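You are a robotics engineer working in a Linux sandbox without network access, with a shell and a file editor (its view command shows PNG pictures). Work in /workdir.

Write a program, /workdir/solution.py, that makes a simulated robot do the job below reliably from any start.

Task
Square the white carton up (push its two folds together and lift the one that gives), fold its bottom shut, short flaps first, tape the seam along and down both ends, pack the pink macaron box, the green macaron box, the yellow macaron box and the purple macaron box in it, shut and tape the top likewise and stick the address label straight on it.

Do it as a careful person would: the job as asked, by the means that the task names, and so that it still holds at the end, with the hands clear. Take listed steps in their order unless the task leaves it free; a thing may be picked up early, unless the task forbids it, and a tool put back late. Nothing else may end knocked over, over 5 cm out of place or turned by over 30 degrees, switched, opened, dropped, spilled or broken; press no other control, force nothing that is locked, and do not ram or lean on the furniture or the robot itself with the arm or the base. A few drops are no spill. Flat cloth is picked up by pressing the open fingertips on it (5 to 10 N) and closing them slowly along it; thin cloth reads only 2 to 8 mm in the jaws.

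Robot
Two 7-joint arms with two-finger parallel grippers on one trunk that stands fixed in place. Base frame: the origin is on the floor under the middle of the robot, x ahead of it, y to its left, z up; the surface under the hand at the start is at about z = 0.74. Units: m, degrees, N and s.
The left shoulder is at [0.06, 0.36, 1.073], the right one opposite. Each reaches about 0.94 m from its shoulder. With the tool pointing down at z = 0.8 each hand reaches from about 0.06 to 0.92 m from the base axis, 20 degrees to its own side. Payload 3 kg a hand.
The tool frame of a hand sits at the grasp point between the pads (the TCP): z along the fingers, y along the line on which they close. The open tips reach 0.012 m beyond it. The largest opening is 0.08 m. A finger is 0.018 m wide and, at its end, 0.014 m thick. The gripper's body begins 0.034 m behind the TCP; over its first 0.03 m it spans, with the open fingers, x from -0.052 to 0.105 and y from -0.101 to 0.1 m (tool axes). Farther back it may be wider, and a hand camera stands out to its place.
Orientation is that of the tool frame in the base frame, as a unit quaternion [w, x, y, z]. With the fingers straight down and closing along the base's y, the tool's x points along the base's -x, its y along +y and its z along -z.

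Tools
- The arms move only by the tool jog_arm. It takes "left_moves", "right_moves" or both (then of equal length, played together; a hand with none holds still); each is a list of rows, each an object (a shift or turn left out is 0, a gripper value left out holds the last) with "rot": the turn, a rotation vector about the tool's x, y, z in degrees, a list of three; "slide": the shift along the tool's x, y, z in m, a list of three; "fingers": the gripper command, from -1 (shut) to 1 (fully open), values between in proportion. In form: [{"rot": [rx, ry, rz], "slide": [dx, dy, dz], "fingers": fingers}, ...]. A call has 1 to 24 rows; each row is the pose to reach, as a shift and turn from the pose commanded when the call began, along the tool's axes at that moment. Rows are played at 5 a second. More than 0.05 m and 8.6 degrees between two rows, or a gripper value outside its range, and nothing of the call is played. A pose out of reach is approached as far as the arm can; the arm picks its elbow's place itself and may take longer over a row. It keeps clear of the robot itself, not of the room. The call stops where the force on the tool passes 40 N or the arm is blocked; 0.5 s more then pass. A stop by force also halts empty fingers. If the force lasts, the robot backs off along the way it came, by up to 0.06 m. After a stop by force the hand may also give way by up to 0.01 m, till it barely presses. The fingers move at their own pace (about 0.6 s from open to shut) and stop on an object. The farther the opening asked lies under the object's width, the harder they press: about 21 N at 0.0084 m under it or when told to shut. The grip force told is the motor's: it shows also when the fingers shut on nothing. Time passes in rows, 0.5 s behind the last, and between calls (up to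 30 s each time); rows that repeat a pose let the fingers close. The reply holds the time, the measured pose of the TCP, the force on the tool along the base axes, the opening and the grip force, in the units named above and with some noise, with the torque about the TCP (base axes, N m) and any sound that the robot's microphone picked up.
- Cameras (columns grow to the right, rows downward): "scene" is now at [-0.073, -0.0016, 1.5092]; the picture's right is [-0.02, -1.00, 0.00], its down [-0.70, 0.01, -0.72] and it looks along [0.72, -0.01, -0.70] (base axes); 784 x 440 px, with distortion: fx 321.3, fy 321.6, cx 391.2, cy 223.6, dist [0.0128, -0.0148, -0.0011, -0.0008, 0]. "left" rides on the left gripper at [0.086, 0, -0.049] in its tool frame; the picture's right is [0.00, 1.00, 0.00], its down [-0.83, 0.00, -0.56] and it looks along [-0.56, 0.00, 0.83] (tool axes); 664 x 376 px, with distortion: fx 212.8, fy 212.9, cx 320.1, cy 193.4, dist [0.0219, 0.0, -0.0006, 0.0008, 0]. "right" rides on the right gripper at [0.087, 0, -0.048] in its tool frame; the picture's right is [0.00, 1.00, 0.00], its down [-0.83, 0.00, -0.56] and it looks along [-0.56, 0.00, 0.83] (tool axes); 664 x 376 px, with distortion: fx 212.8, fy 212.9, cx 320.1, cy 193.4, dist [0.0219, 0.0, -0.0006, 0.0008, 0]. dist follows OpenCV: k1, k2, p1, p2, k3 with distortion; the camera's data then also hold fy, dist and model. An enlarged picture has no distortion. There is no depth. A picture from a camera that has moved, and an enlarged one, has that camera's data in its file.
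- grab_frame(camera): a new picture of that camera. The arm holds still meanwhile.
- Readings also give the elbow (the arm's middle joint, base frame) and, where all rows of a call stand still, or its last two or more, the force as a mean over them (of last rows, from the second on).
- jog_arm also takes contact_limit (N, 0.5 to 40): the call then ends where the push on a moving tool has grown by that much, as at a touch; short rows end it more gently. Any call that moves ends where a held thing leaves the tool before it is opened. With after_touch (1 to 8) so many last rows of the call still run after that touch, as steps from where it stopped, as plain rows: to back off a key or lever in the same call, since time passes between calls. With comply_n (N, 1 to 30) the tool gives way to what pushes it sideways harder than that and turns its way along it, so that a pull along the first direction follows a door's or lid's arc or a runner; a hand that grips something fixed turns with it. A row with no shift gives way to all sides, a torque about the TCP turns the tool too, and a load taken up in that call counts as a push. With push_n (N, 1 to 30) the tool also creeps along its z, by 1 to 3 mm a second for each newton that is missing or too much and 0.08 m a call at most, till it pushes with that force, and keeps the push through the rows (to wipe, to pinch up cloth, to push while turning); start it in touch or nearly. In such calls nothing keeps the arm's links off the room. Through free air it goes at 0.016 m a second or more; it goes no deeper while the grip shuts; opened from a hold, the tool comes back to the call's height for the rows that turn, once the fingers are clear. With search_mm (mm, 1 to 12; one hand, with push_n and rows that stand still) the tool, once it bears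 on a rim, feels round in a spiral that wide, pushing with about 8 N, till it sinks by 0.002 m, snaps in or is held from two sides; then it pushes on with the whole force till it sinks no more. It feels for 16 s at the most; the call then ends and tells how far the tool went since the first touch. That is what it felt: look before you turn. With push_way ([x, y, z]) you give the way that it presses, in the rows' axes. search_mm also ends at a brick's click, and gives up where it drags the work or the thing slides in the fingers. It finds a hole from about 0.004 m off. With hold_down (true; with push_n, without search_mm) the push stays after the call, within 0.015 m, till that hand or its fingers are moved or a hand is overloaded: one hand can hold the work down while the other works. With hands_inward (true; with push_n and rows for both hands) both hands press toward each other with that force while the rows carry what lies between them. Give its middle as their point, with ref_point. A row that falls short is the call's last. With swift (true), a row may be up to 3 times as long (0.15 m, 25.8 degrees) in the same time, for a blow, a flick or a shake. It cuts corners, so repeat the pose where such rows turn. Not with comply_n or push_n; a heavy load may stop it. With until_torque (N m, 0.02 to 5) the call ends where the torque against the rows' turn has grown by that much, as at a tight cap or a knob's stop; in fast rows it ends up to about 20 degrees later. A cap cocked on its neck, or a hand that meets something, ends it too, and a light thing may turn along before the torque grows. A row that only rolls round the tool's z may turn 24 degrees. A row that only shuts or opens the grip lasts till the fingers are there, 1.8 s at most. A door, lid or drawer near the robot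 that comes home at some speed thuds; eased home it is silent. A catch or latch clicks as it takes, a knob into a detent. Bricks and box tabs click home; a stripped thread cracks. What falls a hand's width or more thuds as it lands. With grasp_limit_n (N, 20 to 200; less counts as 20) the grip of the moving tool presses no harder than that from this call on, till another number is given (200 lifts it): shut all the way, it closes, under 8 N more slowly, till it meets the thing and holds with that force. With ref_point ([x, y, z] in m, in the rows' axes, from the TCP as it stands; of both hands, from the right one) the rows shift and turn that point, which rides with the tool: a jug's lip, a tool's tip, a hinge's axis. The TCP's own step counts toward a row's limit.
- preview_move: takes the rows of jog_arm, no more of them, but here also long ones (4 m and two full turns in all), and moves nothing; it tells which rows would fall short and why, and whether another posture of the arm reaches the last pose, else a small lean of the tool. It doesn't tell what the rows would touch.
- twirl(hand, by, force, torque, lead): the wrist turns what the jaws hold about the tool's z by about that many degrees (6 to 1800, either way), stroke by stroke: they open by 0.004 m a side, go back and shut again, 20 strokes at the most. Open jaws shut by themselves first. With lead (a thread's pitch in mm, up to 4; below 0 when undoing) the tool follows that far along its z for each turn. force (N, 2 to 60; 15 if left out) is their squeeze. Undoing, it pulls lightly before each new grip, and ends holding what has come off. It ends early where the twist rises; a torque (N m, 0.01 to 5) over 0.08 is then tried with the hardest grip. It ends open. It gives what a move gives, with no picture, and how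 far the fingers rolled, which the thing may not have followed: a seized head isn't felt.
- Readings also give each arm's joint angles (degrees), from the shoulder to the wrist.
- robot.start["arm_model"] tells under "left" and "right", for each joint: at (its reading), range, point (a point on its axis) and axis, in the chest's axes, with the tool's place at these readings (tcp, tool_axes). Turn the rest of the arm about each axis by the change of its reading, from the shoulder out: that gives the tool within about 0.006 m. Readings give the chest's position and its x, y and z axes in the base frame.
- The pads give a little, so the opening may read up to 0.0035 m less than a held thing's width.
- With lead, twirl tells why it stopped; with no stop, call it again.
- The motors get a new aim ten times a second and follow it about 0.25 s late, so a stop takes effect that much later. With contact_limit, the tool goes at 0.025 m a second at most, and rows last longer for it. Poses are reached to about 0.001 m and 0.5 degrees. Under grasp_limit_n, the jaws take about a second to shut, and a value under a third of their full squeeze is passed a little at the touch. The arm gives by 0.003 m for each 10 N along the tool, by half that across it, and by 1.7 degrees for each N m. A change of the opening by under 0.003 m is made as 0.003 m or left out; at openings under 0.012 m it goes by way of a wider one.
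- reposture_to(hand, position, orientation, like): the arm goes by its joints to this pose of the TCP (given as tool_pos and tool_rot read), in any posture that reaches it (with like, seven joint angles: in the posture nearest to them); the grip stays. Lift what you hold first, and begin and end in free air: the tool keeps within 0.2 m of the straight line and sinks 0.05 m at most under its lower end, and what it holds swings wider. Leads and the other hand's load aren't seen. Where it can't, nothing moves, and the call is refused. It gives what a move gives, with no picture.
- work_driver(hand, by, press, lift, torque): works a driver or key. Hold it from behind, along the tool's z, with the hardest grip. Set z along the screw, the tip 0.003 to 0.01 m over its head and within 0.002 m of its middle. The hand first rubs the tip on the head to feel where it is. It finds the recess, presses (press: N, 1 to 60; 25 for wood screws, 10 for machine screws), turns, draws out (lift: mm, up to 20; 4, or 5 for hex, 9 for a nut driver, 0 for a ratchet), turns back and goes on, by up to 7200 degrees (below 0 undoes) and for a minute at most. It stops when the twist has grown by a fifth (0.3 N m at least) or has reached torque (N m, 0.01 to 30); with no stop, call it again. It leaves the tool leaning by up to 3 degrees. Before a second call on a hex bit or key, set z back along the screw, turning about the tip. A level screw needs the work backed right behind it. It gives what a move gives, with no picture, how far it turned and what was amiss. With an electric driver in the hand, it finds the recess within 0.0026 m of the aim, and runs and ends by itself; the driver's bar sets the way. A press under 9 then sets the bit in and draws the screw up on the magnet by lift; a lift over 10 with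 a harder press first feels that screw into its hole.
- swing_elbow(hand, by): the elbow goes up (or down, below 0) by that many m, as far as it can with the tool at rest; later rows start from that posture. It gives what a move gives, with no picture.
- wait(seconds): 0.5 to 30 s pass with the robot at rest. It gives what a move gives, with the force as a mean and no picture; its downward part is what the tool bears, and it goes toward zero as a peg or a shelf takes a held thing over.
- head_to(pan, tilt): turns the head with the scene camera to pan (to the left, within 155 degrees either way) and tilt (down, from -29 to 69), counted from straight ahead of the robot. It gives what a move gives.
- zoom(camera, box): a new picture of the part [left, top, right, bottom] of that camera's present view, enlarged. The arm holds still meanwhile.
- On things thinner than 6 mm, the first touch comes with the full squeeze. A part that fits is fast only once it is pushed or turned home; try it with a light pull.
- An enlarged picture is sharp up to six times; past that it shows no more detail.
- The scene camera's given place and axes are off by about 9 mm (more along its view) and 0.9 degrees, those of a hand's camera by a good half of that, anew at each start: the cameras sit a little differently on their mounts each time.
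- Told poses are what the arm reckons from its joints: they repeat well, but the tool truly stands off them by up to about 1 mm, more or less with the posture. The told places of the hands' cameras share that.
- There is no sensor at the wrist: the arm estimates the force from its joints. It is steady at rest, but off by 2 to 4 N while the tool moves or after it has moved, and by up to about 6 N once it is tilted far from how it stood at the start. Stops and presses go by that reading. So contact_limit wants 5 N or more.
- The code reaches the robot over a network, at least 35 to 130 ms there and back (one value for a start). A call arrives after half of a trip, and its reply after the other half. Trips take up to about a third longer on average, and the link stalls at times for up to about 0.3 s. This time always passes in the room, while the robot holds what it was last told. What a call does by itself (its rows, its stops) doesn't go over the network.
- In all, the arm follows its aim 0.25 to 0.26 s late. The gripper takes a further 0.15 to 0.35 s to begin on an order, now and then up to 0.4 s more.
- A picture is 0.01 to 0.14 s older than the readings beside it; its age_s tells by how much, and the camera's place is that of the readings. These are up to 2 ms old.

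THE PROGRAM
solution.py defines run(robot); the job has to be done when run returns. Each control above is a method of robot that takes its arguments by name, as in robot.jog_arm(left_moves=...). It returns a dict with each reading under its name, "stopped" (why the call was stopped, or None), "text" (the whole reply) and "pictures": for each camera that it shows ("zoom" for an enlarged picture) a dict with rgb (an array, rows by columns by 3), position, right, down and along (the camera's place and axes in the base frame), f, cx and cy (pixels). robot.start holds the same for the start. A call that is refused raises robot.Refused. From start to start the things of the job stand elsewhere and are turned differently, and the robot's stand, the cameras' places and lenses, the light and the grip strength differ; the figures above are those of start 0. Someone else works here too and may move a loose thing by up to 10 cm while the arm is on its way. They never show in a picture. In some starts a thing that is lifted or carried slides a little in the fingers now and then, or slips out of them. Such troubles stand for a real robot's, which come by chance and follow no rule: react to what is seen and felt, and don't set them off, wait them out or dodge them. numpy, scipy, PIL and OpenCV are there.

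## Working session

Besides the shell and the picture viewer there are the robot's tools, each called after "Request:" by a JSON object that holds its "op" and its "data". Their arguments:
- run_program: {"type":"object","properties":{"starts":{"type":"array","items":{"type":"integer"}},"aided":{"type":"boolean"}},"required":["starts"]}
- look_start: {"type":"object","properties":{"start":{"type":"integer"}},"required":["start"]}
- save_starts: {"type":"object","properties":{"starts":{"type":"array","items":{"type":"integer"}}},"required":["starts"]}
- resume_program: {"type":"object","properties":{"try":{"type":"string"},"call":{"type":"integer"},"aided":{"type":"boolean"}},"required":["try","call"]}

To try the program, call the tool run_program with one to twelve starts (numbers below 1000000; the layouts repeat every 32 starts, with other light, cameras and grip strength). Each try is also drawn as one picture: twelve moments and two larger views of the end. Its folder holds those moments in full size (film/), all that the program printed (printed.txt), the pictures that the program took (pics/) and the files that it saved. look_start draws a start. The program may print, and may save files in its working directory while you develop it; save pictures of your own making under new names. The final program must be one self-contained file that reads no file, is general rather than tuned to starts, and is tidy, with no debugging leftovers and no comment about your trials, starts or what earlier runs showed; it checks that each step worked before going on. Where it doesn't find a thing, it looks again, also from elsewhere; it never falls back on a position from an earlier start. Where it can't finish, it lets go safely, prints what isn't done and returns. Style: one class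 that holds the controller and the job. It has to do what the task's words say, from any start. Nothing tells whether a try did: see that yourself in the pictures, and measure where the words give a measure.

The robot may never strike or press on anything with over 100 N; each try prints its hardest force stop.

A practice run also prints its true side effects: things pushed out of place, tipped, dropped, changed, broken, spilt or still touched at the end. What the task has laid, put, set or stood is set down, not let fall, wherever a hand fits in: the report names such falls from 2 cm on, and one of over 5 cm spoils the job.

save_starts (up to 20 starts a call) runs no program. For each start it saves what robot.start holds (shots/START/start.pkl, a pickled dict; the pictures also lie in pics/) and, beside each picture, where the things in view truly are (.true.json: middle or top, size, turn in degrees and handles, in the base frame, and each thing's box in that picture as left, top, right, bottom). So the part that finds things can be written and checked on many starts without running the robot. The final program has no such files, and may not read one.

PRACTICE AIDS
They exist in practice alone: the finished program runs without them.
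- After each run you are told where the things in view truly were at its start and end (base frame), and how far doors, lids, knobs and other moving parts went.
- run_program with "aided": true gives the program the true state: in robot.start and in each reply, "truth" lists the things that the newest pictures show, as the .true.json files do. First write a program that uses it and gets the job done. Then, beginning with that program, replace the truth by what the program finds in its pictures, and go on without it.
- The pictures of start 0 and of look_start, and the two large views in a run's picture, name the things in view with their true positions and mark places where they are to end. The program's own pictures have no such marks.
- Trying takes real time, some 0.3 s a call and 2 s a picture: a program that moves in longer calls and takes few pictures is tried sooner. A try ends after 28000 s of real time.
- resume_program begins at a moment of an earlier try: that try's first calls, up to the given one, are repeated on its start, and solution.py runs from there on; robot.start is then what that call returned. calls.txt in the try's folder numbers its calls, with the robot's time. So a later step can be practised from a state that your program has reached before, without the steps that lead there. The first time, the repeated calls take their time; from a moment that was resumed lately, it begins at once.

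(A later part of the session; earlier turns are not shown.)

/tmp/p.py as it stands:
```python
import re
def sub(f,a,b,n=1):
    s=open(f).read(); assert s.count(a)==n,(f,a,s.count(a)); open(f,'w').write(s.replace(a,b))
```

View /workdir/runs/040_start74/film.png

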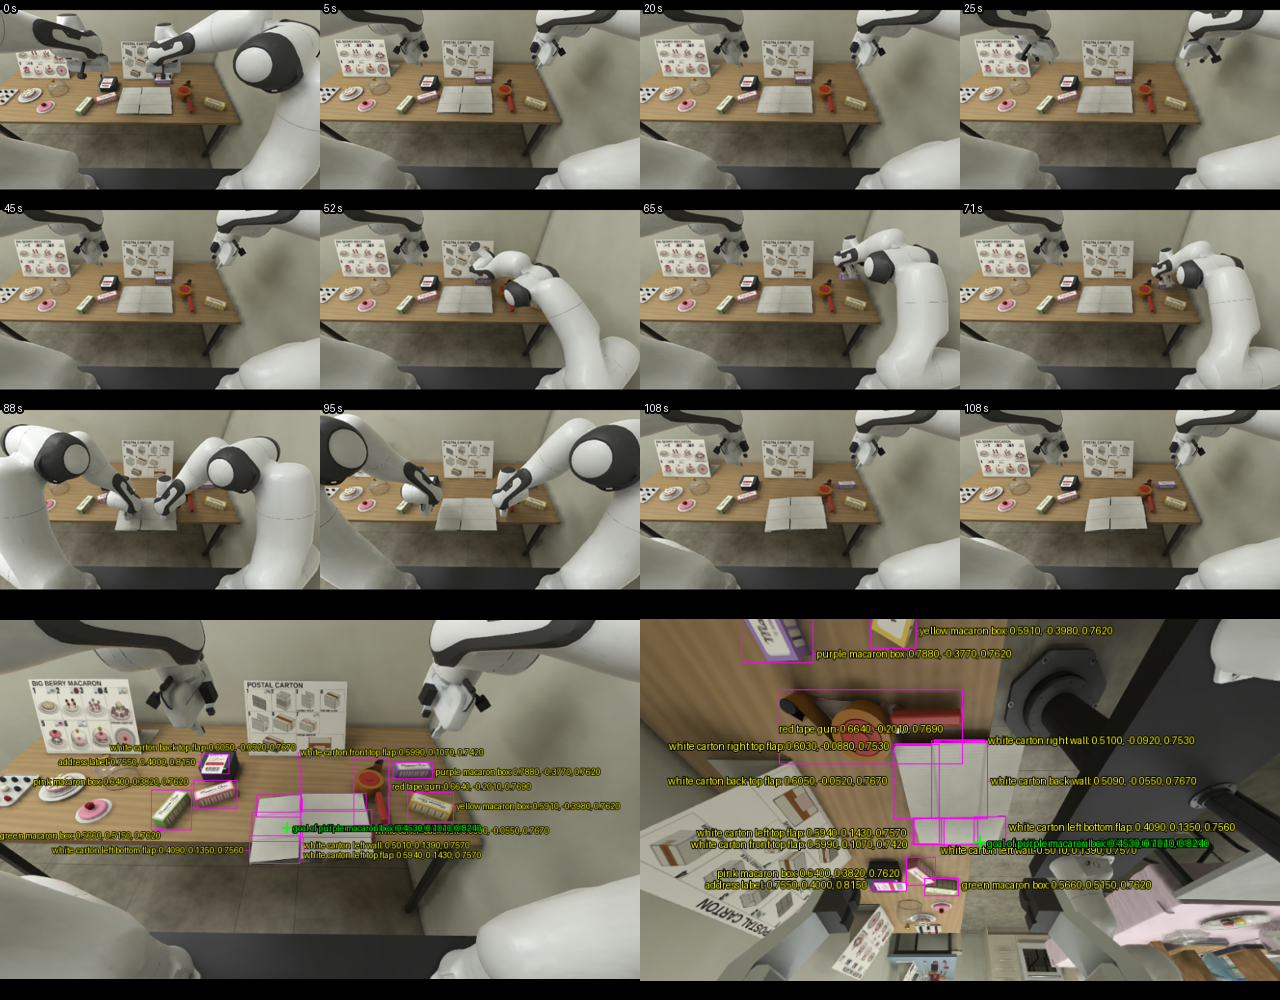

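```bash
cd /workdir/runs; for s in 33 35 36 37 38 41 77 47; do echo "=== $s"; awk '/=== stage 4/{f=1} /=== stage 5/{f=0} f' 040_start$s/log.txt | awk '/INJECT/{f=1} f' | grep -v "^ *File\|^ *~\|^ *self\|^ *raise\|^ *return\|^ *\^" | grep "INJECT\|fallen\|sight\|share\|STOP\|held\|scan\|take_hold\|Error\|draw_box\|bring_box" | sed -E 's/ \| .*//; s/np.float64//g' | cut -c1-230 | head -14; done; grep -H STOP 040_start38/log.txt | grep -v "changed by" | cut -c1-250
```

```text
=== 33
INJECT ('4', 'purple lower_into_carton', 2, 0.3)
  share purple 0.003
   fallen [ 0.691 -0.311  5.524] 1.00 (flat 1.00) {'name': 'purple macaron box', 'centre': [0.69, -0.308, 0.762], 'size': [0.138, 0.047, 0.045], 'yaw': 6.0, 'tilt': 180, 'foot_top_z': [0.74, 0.785]}
  sight purple ['scene'] True 1.00 moved [  4 -90] err [ 1 -3] -0
   fallen [ 0.689 -0.308  5.347] 0.97 (flat 0.97) {'name': 'purple macaron box', 'centre': [0.69, -0.308, 0.762], 'size': [0.138, 0.047, 0.045], 'yaw': 6.0, 'tilt': 180, 'foot_top_z': [0.74, 0.785]}
  sight purple ['right'] True 0.97 moved [-2  2] err [-1  0] -1
#301 t528 take_hold:654<take_box:1274 R[698 -308 783] F[-2 -1 1] o46 purple[3 0 23] t180
  held [2.8 0.7] 0.99
  held [3.9 0.3] 0.82
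  share purple 0.203
=== 35
INJECT ('4', 'purple lower_into_carton', 2, 0.5)
  share purple 0.002
  sight purple ['scene'] False 0.17 moved [0 0] err [ -7 -47] 44
#284 t512 scan_table:531<scan_table:1612 L[550 381 1120] F[-1 -2 2] o80 R[550 -380 1120] F[1 1 0] o80
#287 t515 park:361<scan_table:534 L[540 282 1130] F[-1 0 2] o80 R[540 -279 1130] F[0 0 2] o80
   fallen [ 0.673 -0.157 47.776] 0.38 (flat 0.38) {'name': 'purple macaron box', 'centre': [0.675, -0.156, 0.762], 'size': [0.138, 0.047, 0.045], 'yaw': 46.0, 'tilt': 0, 'foot_top_z': [0.74, 0.785]}
#290 t520 scan_table:531<scan_table:1612 L[679 301 1120] F[0 -1 1] o80 R[680 -299 1120] F[1 1 2] o80
#293 t522 park:361<scan_table:534 L[540 281 1130] F[-1 0 1] o80 R[542 -279 1130] F[1 0 0] o80
   fallen [ 0.674 -0.157 46.437] 0.40 (flat 0.40) {'name': 'purple macaron box', 'centre': [0.675, -0.156, 0.762], 'size': [0.138, 0.047, 0.045], 'yaw': 46.0, 'tilt': 0, 'foot_top_z': [0.74, 0.785]}
#296 t527 scan_table:531<scan_table:1612 L[620 401 1120] F[0 -2 3] o80 R[621 -400 1120] F[1 -1 2] o80
#299 t530 park:361<scan_table:534 L[540 282 1129] F[-1 -2 2] o80 R[541 -280 1130] F[1 0 1] o80
   fallen [ 0.674 -0.157 45.842] 0.34 (flat 0.34) {'name': 'purple macaron box', 'centre': [0.675, -0.156, 0.762], 'size': [0.138, 0.047, 0.045], 'yaw': 46.0, 'tilt': 0, 'foot_top_z': [0.74, 0.785]}
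  scan purple [ 0.674 -0.157] 46 err [-1 -1] 0 edge 0.49400000000000016 0.9480000000000002 -0.5899999999999997
#300 t536 draw_box:1321<make_handy:1356 R[677 -153 863] F[-1 1 9] o12
=== 36
INJECT ('4', 'yellow lower_into_carton', 1, 1.0)
  share yellow 0.001
   fallen [ 0.553 -0.386 75.357] 1.00 (flat 1.00) {'name': 'yellow macaron box', 'centre': [0.556, -0.384, 0.762], 'size': [0.138, 0.047, 0.045], 'yaw': 76.0, 'tilt': 0, 'foot_top_z': [0.74, 0.785]}
  sight yellow ['scene'] True 1.00 moved [-4 -7] err [-3 -2] -1
   fallen [ 0.555 -0.385 75.41 ] 0.83 (flat 0.83) {'name': 'yellow macaron box', 'centre': [0.556, -0.384, 0.762], 'size': [0.138, 0.047, 0.045], 'yaw': 76.0, 'tilt': 0, 'foot_top_z': [0.74, 0.785]}
  sight yellow ['right'] True 0.83 moved [2 0] err [-1 -1] -1
#271 t490 take_hold:654<take_box:1274 R[557 -377 784] F[0 -2 5] o46 yellow[2 0 23] t0
  held [ 1.3 -1. ] 0.78
  held [ 2.4 -0.5] 0.73
  share yellow 0.088
  sight purple ['right'] True 0.97 moved [-1  3] err [-2  0] 0
#289 t522 take_hold:654<take_box:1274 R[754 -423 783] F[2 -2 1] o46 purple[0 0 21] t0
  held [1.6 0.4] 1.00
  held [2.7 0.2] 0.73
=== 37
INJECT ('4', 'purple lower_into_carton', 2, 0.7)
  share purple 0.433
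=== 38
INJECT ('4', 'purple lower_into_carton', 3, 0.5)
  share purple 0.082
=== 41
INJECT ('4', 'green lower_into_carton', 2, 0.45)
  share green 0.003
   fallen [  0.514   0.227 -72.899] 1.00 (flat 1.00) {'name': 'green macaron box', 'centre': [0.512, 0.225, 0.762], 'size': [0.138, 0.047, 0.045], 'yaw': -73.0, 'tilt': 0, 'foot_top_z': [0.74, 0.785]}
  sight green ['scene'] True 1.00 moved [-25   6] err [2 2] 0
   fallen [  0.514   0.226 -73.076] 0.98 (flat 0.98) {'name': 'green macaron box', 'centre': [0.512, 0.225, 0.762], 'size': [0.138, 0.047, 0.045], 'yaw': -73.0, 'tilt': 0, 'foot_top_z': [0.74, 0.785]}
  sight green ['left'] True 0.98 moved [ 0 -1] err [2 1] -0
#269 t482 take_hold:654<take_box:1274 L[516 218 783] F[0 0 1] o46 green[3 0 21] t0
  held [1.6 0.1] 0.96
  held [1.8 0.6] 0.96
  share green 0.085
  sight yellow ['right'] True 0.86 moved [2 1] err [0 0] -0
#286 t512 take_box:1273<carry_box:1284 R[720 -561 796] F[-3 -1 3] o66 STOP stopped in row 1 (right hand): the force on the tool changed by as much as was asked; the commanded pose now l
  share yellow 0.001
  sight yellow ['scene'] True 1.00 moved [ 65 -44] err [-3 -1] 0
=== 77
INJECT ('4', 'yellow lower_into_carton', 2, 0.4)
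  share yellow 0.001
   fallen [  0.821  -0.419 -27.827] 0.33 (flat 0.33) {'name': 'yellow macaron box', 'centre': [0.886, -0.455, 0.762], 'size': [0.138, 0.047, 0.045], 'yaw': 150.0, 'tilt': 180, 'foot_top_z': [0.74, 0.785]}
  sight yellow ['scene'] False 0.33 moved [0 0] err [-128  167] -8
#367 t635 scan_table:531<scan_table:1612 L[550 380 1120] F[-2 0 1] o80 R[549 -380 1119] F[-2 -2 1] o80
#370 t638 park:361<scan_table:534 L[541 280 1130] F[-1 1 0] o80 R[540 -279 1130] F[0 0 -1] o80
   fallen [  0.888  -0.455 -29.844] 0.79 (flat 0.79) {'name': 'yellow macaron box', 'centre': [0.886, -0.455, 0.762], 'size': [0.138, 0.047, 0.045], 'yaw': 150.0, 'tilt': 180, 'foot_top_z': [0.74, 0.785]}
  scan yellow [ 0.888 -0.455] -30 err [2 0] 0 edge 0.49800000000000016 0.9480000000000002 -0.5899999999999997
   fallen [  0.887  -0.455 -29.925] 0.93 (flat 0.93) {'name': 'yellow macaron box', 'centre': [0.886, -0.455, 0.762], 'size': [0.138, 0.047, 0.045], 'yaw': 150.0, 'tilt': 180, 'foot_top_z': [0.74, 0.785]}
  sight yellow ['right'] True 0.93 moved [-1  0] err [1 0] 0
#375 t650 take_hold:654<take_box:1274 R[879 -451 783] F[0 -1 1] o46 yellow[3 -1 22] t180
  held [1.7 1. ] 0.73
  held [-0.2 -2. ] 0.88
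  share yellow 0.213
=== 47
INJECT ('4', 'pink lower_into_carton', 2, 0.6)
  share pink 0.001
   fallen [ 0.658  0.286 24.898] 0.44 (flat 0.44) {'name': 'pink macaron box', 'centre': [0.672, 0.297, 0.803], 'size': [0.138, 0.047, 0.045], 'yaw': 31.0, 'tilt': 137, 'foot_top_z': [0.74, 0.867]}
  sight pink ['scene'] False 0.44 moved [0 0] err [ -74 -144] -39
#244 t433 scan_table:531<scan_table:1612 L[549 381 1120] F[-1 -2 0] o80 R[550 -380 1120] F[0 1 0] o80
#247 t436 park:361<scan_table:534 L[539 279 1130] F[0 2 0] o80 R[540 -280 1130] F[0 -1 -1] o80
   fallen [  0.671   0.298  30.123   0.042 -42.072   0.626] 0.90 (flat 0.35) {'name': 'pink macaron box', 'centre': [0.672, 0.297, 0.803], 'size': [0.138, 0.047, 0.045], 'yaw': 31.0, 'tilt': 137, 'foot_top_z': [0.74, 0.867]}
   fallen [  0.671   0.298  30.058   0.042 -41.677   0.607] 0.90 (flat 0.35) {'name': 'pink macaron box', 'centre': [0.672, 0.297, 0.803], 'size': [0.138, 0.047, 0.045], 'yaw': 31.0, 'tilt': 137, 'foot_top_z': [0.74, 0.867]}
  scan pink [0.671 0.298] 30 err [-1  1] -1 edge 0.4460000000000001 0.8760000000000001 -0.5899999999999997
   fallen [  0.672   0.298  30.018   0.042 -42.751   0.277] 1.00 (flat 0.42) {'name': 'pink macaron box', 'centre': [0.672, 0.297, 0.803], 'size': [0.138, 0.047, 0.045], 'yaw': 31.0, 'tilt': 137, 'foot_top_z': [0.74, 0.867]}
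  sight pink ['left'] True 1.00 moved [1 0] err [0 1] -1
#252 t448 take_hold:654<take_box:1274 L[657 287 813] F[-2 0 1] o46 pink[2 1 20] t138
  held [ 1.2 -1.5] 0.95
  held [ 0.9 -1.4] 0.96
040_start38/log.txt:#431 t742 take_gun:998<tidy_gun:1146 R[581 -352 808] F[-1 0 3] o60 STOP stopped in row 4 (right hand): the force on the tool passed its limit at 43 N (the readings are from after the | bbf90 btf90 bw92 fbf90 ftf90 in[546  12 748] 
```

```bash
cd /workdir/runs; awk '/=== stage 4/{f=1} /=== stage 5/{f=0} f' 040_start47/log.txt | grep "lower_into\|release" | sed -E 's/ \| .*//; s/<<lambda>:[0-9]*//; s/STOP.*/STOP/' | cut -c1-130 | tail -32; for s in 33 35 36 37 38 41 77 47; do grep "release" 040_start$s/log.txt | grep -v put_down | awk 'NR%2==1' | sed -E 's/.*[LR]\[[-0-9]+ [-0-9]+ ([0-9]+)\] F.*/\1/' | tr '\n' ' '; echo; done
```

```text
#264 t470 lower_into_carton:1370 L[592 -5 1008] F[-1 0 0] o46 pink[9 0 18] t155
#266 t472 lower_into_carton:1372 L[591 -6 948] F[1 2 1] o46 pink[9 1 18] t155
#267 t477 lower_into_carton:1373 L[591 -7 846] F[0 1 1] o46 STOP
#268 t479 release:709<lower_into_carton:1378 L[591 -7 846] F[0 0 3] o56
#269 t480 release:711<lower_into_carton:1378 L[583 2 867] F[0 0 0] o56
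#282 t499 lower_into_carton:1368 L[602 487 1011] F[-2 1 -2] o46 green[0 0 22] t0
#283 t502 lower_into_carton:1370 L[468 16 1009] F[-2 0 -2] o46 green[0 0 22] t25
#285 t505 lower_into_carton:1372 L[467 15 949] F[-1 2 -1] o46 green[0 0 22] t25
#286 t511 lower_into_carton:1373 L[461 17 799] F[-1 0 1] o46 green[0 0 22] t25
#287 t513 release:709<lower_into_carton:1378 L[461 17 800] F[-1 2 1] o56 green[-2 -1 27] t17
#288 t514 release:711<lower_into_carton:1378 L[470 10 821] F[-2 2 -2] o56
#300 t531 lower_into_carton:1368 R[599 -407 1009] F[0 0 -1] o46 yellow[4 0 23] t0
#301 t533 lower_into_carton:1370 R[549 20 1009] F[0 0 0] o46 yellow[3 0 23] t19
#303 t535 lower_into_carton:1372 R[550 20 949] F[0 2 -1] o46 yellow[3 0 22] t19
#304 t541 lower_into_carton:1373 R[550 20 827] F[1 0 0] o46 STOP
#305 t542 lower_into_carton:1370 R[550 20 1009] F[0 2 -1] o46 yellow[4 0 23] t19
#307 t544 lower_into_carton:1372 R[550 20 950] F[0 2 0] o46 yellow[4 -1 23] t19
#308 t550 lower_into_carton:1373 R[551 20 827] F[0 1 -1] o46 STOP
#309 t551 lower_into_carton:1370 R[549 19 1010] F[1 0 -1] o46 yellow[5 -1 22] t19
#311 t553 lower_into_carton:1372 R[549 20 950] F[0 0 -1] o46 yellow[4 0 22] t19
#312 t559 lower_into_carton:1373 R[551 20 826] F[-1 0 0] o46 STOP
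#313 t560 release:709<lower_into_carton:1378 R[551 20 826] F[-2 0 0] o56 yellow[5 2 25] t26
#314 t562 release:711<lower_into_carton:1378 R[544 25 849] F[0 1 0] o56
#326 t579 lower_into_carton:1368 R[793 -429 1007] F[0 1 -2] o47 purple[1 2 20] t0
#327 t582 lower_into_carton:1370 R[514 26 1009] F[1 1 -1] o47 purple[1 2 20] t23
#329 t583 lower_into_carton:1372 R[514 26 948] F[0 1 -2] o47 purple[2 2 20] t23
#330 t590 lower_into_carton:1373 R[508 27 814] F[1 1 0] o47 STOP
#331 t591 lower_into_carton:1370 R[514 27 1009] F[0 1 -1] o47 purple[1 1 20] t21
#333 t593 lower_into_carton:1372 R[515 28 950] F[1 3 0] o47 purple[1 2 20] t21
#334 t599 lower_into_carton:1373 R[508 28 814] F[0 1 1] o47 STOP
#335 t601 release:709<lower_into_carton:1378 R[509 29 815] F[1 2 2] o56 purple[-5 -5 47] t0
#336 t602 release:711<lower_into_carton:1378 R[516 34 837] F[0 1 0] o56
800 800 798 798 
800 800 800 
800 800 800 799 
800 800 799 
799 800 800 
801 801 799 799 
801 799 797 804 
846 800 826 815 
```

```bash
cd /workdir; wc -l dev/*.py; ls /tmp/p.py
```

```text
   170 dev/core.py
   133 dev/ctl.py
   141 dev/dbg.py
    60 dev/dry.py
    58 dev/dry2.py
    20 dev/dry3.py
    24 dev/e1.py
    32 dev/e10.py
    38 dev/e11.py
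    30 dev/e12.py
    26 dev/e13.py
    28 dev/e14.py
    25 dev/e15.py
    36 dev/e16.py
    19 dev/e17.py
    23 dev/e18.py
    21 dev/e2.py
    13 dev/e3.py
    13 dev/e4.py
    46 dev/e5.py
    78 dev/e6.py
    52 dev/e7.py
     4 dev/e8.py
    31 dev/e9.py
    11 dev/el.py
     7 dev/elmax.py
   238 dev/find.py
   125 dev/geo.py
   112 dev/head.py
    59 dev/ik.py
   769 dev/job.py
    14 dev/lay.py
     5 dev/ld.py
    13 dev/mk.py
    17 dev/mont.py
    44 dev/off.py
   118 dev/see.py
    26 dev/see0.py
    14 dev/t1.py
    21 dev/t10.py
    15 dev/t11.py
    13 dev/t12.py
    16 dev/t13.py
    10 dev/t14.py
    15 dev/t15.py
    16 dev/t16.py
    11 dev/t17.py
    22 dev/t18.py
    10 dev/t19.py
    40 dev/t2.py
    31 dev/t20.py
    16 dev/t21.py
    18 dev/t22.py
    17 dev/t23.py
     3 dev/t24.py
    31 dev/t25.py
    16 dev/t26.py
    10 dev/t27.py
     8 dev/t28.py
    14 dev/t29.py
    20 dev/t3.py
    18 dev/t30.py
    13 dev/t31.py
     5 dev/t32.py
    12 dev/t33.py
    14 dev/t4.py
    22 dev/t5.py
    24 dev/t6.py
    14 dev/t7.py
    29 dev/t8.py
    18 dev/t9.py
    17 dev/vw.py
     4 dev/x1.py
    20 dev/x2.py
    13 dev/x3.py
     8 dev/x4.py
    15 dev/x5.py
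    20 dev/x6.py
    27 dev/x7.py
  3359 total
/tmp/p.py
```

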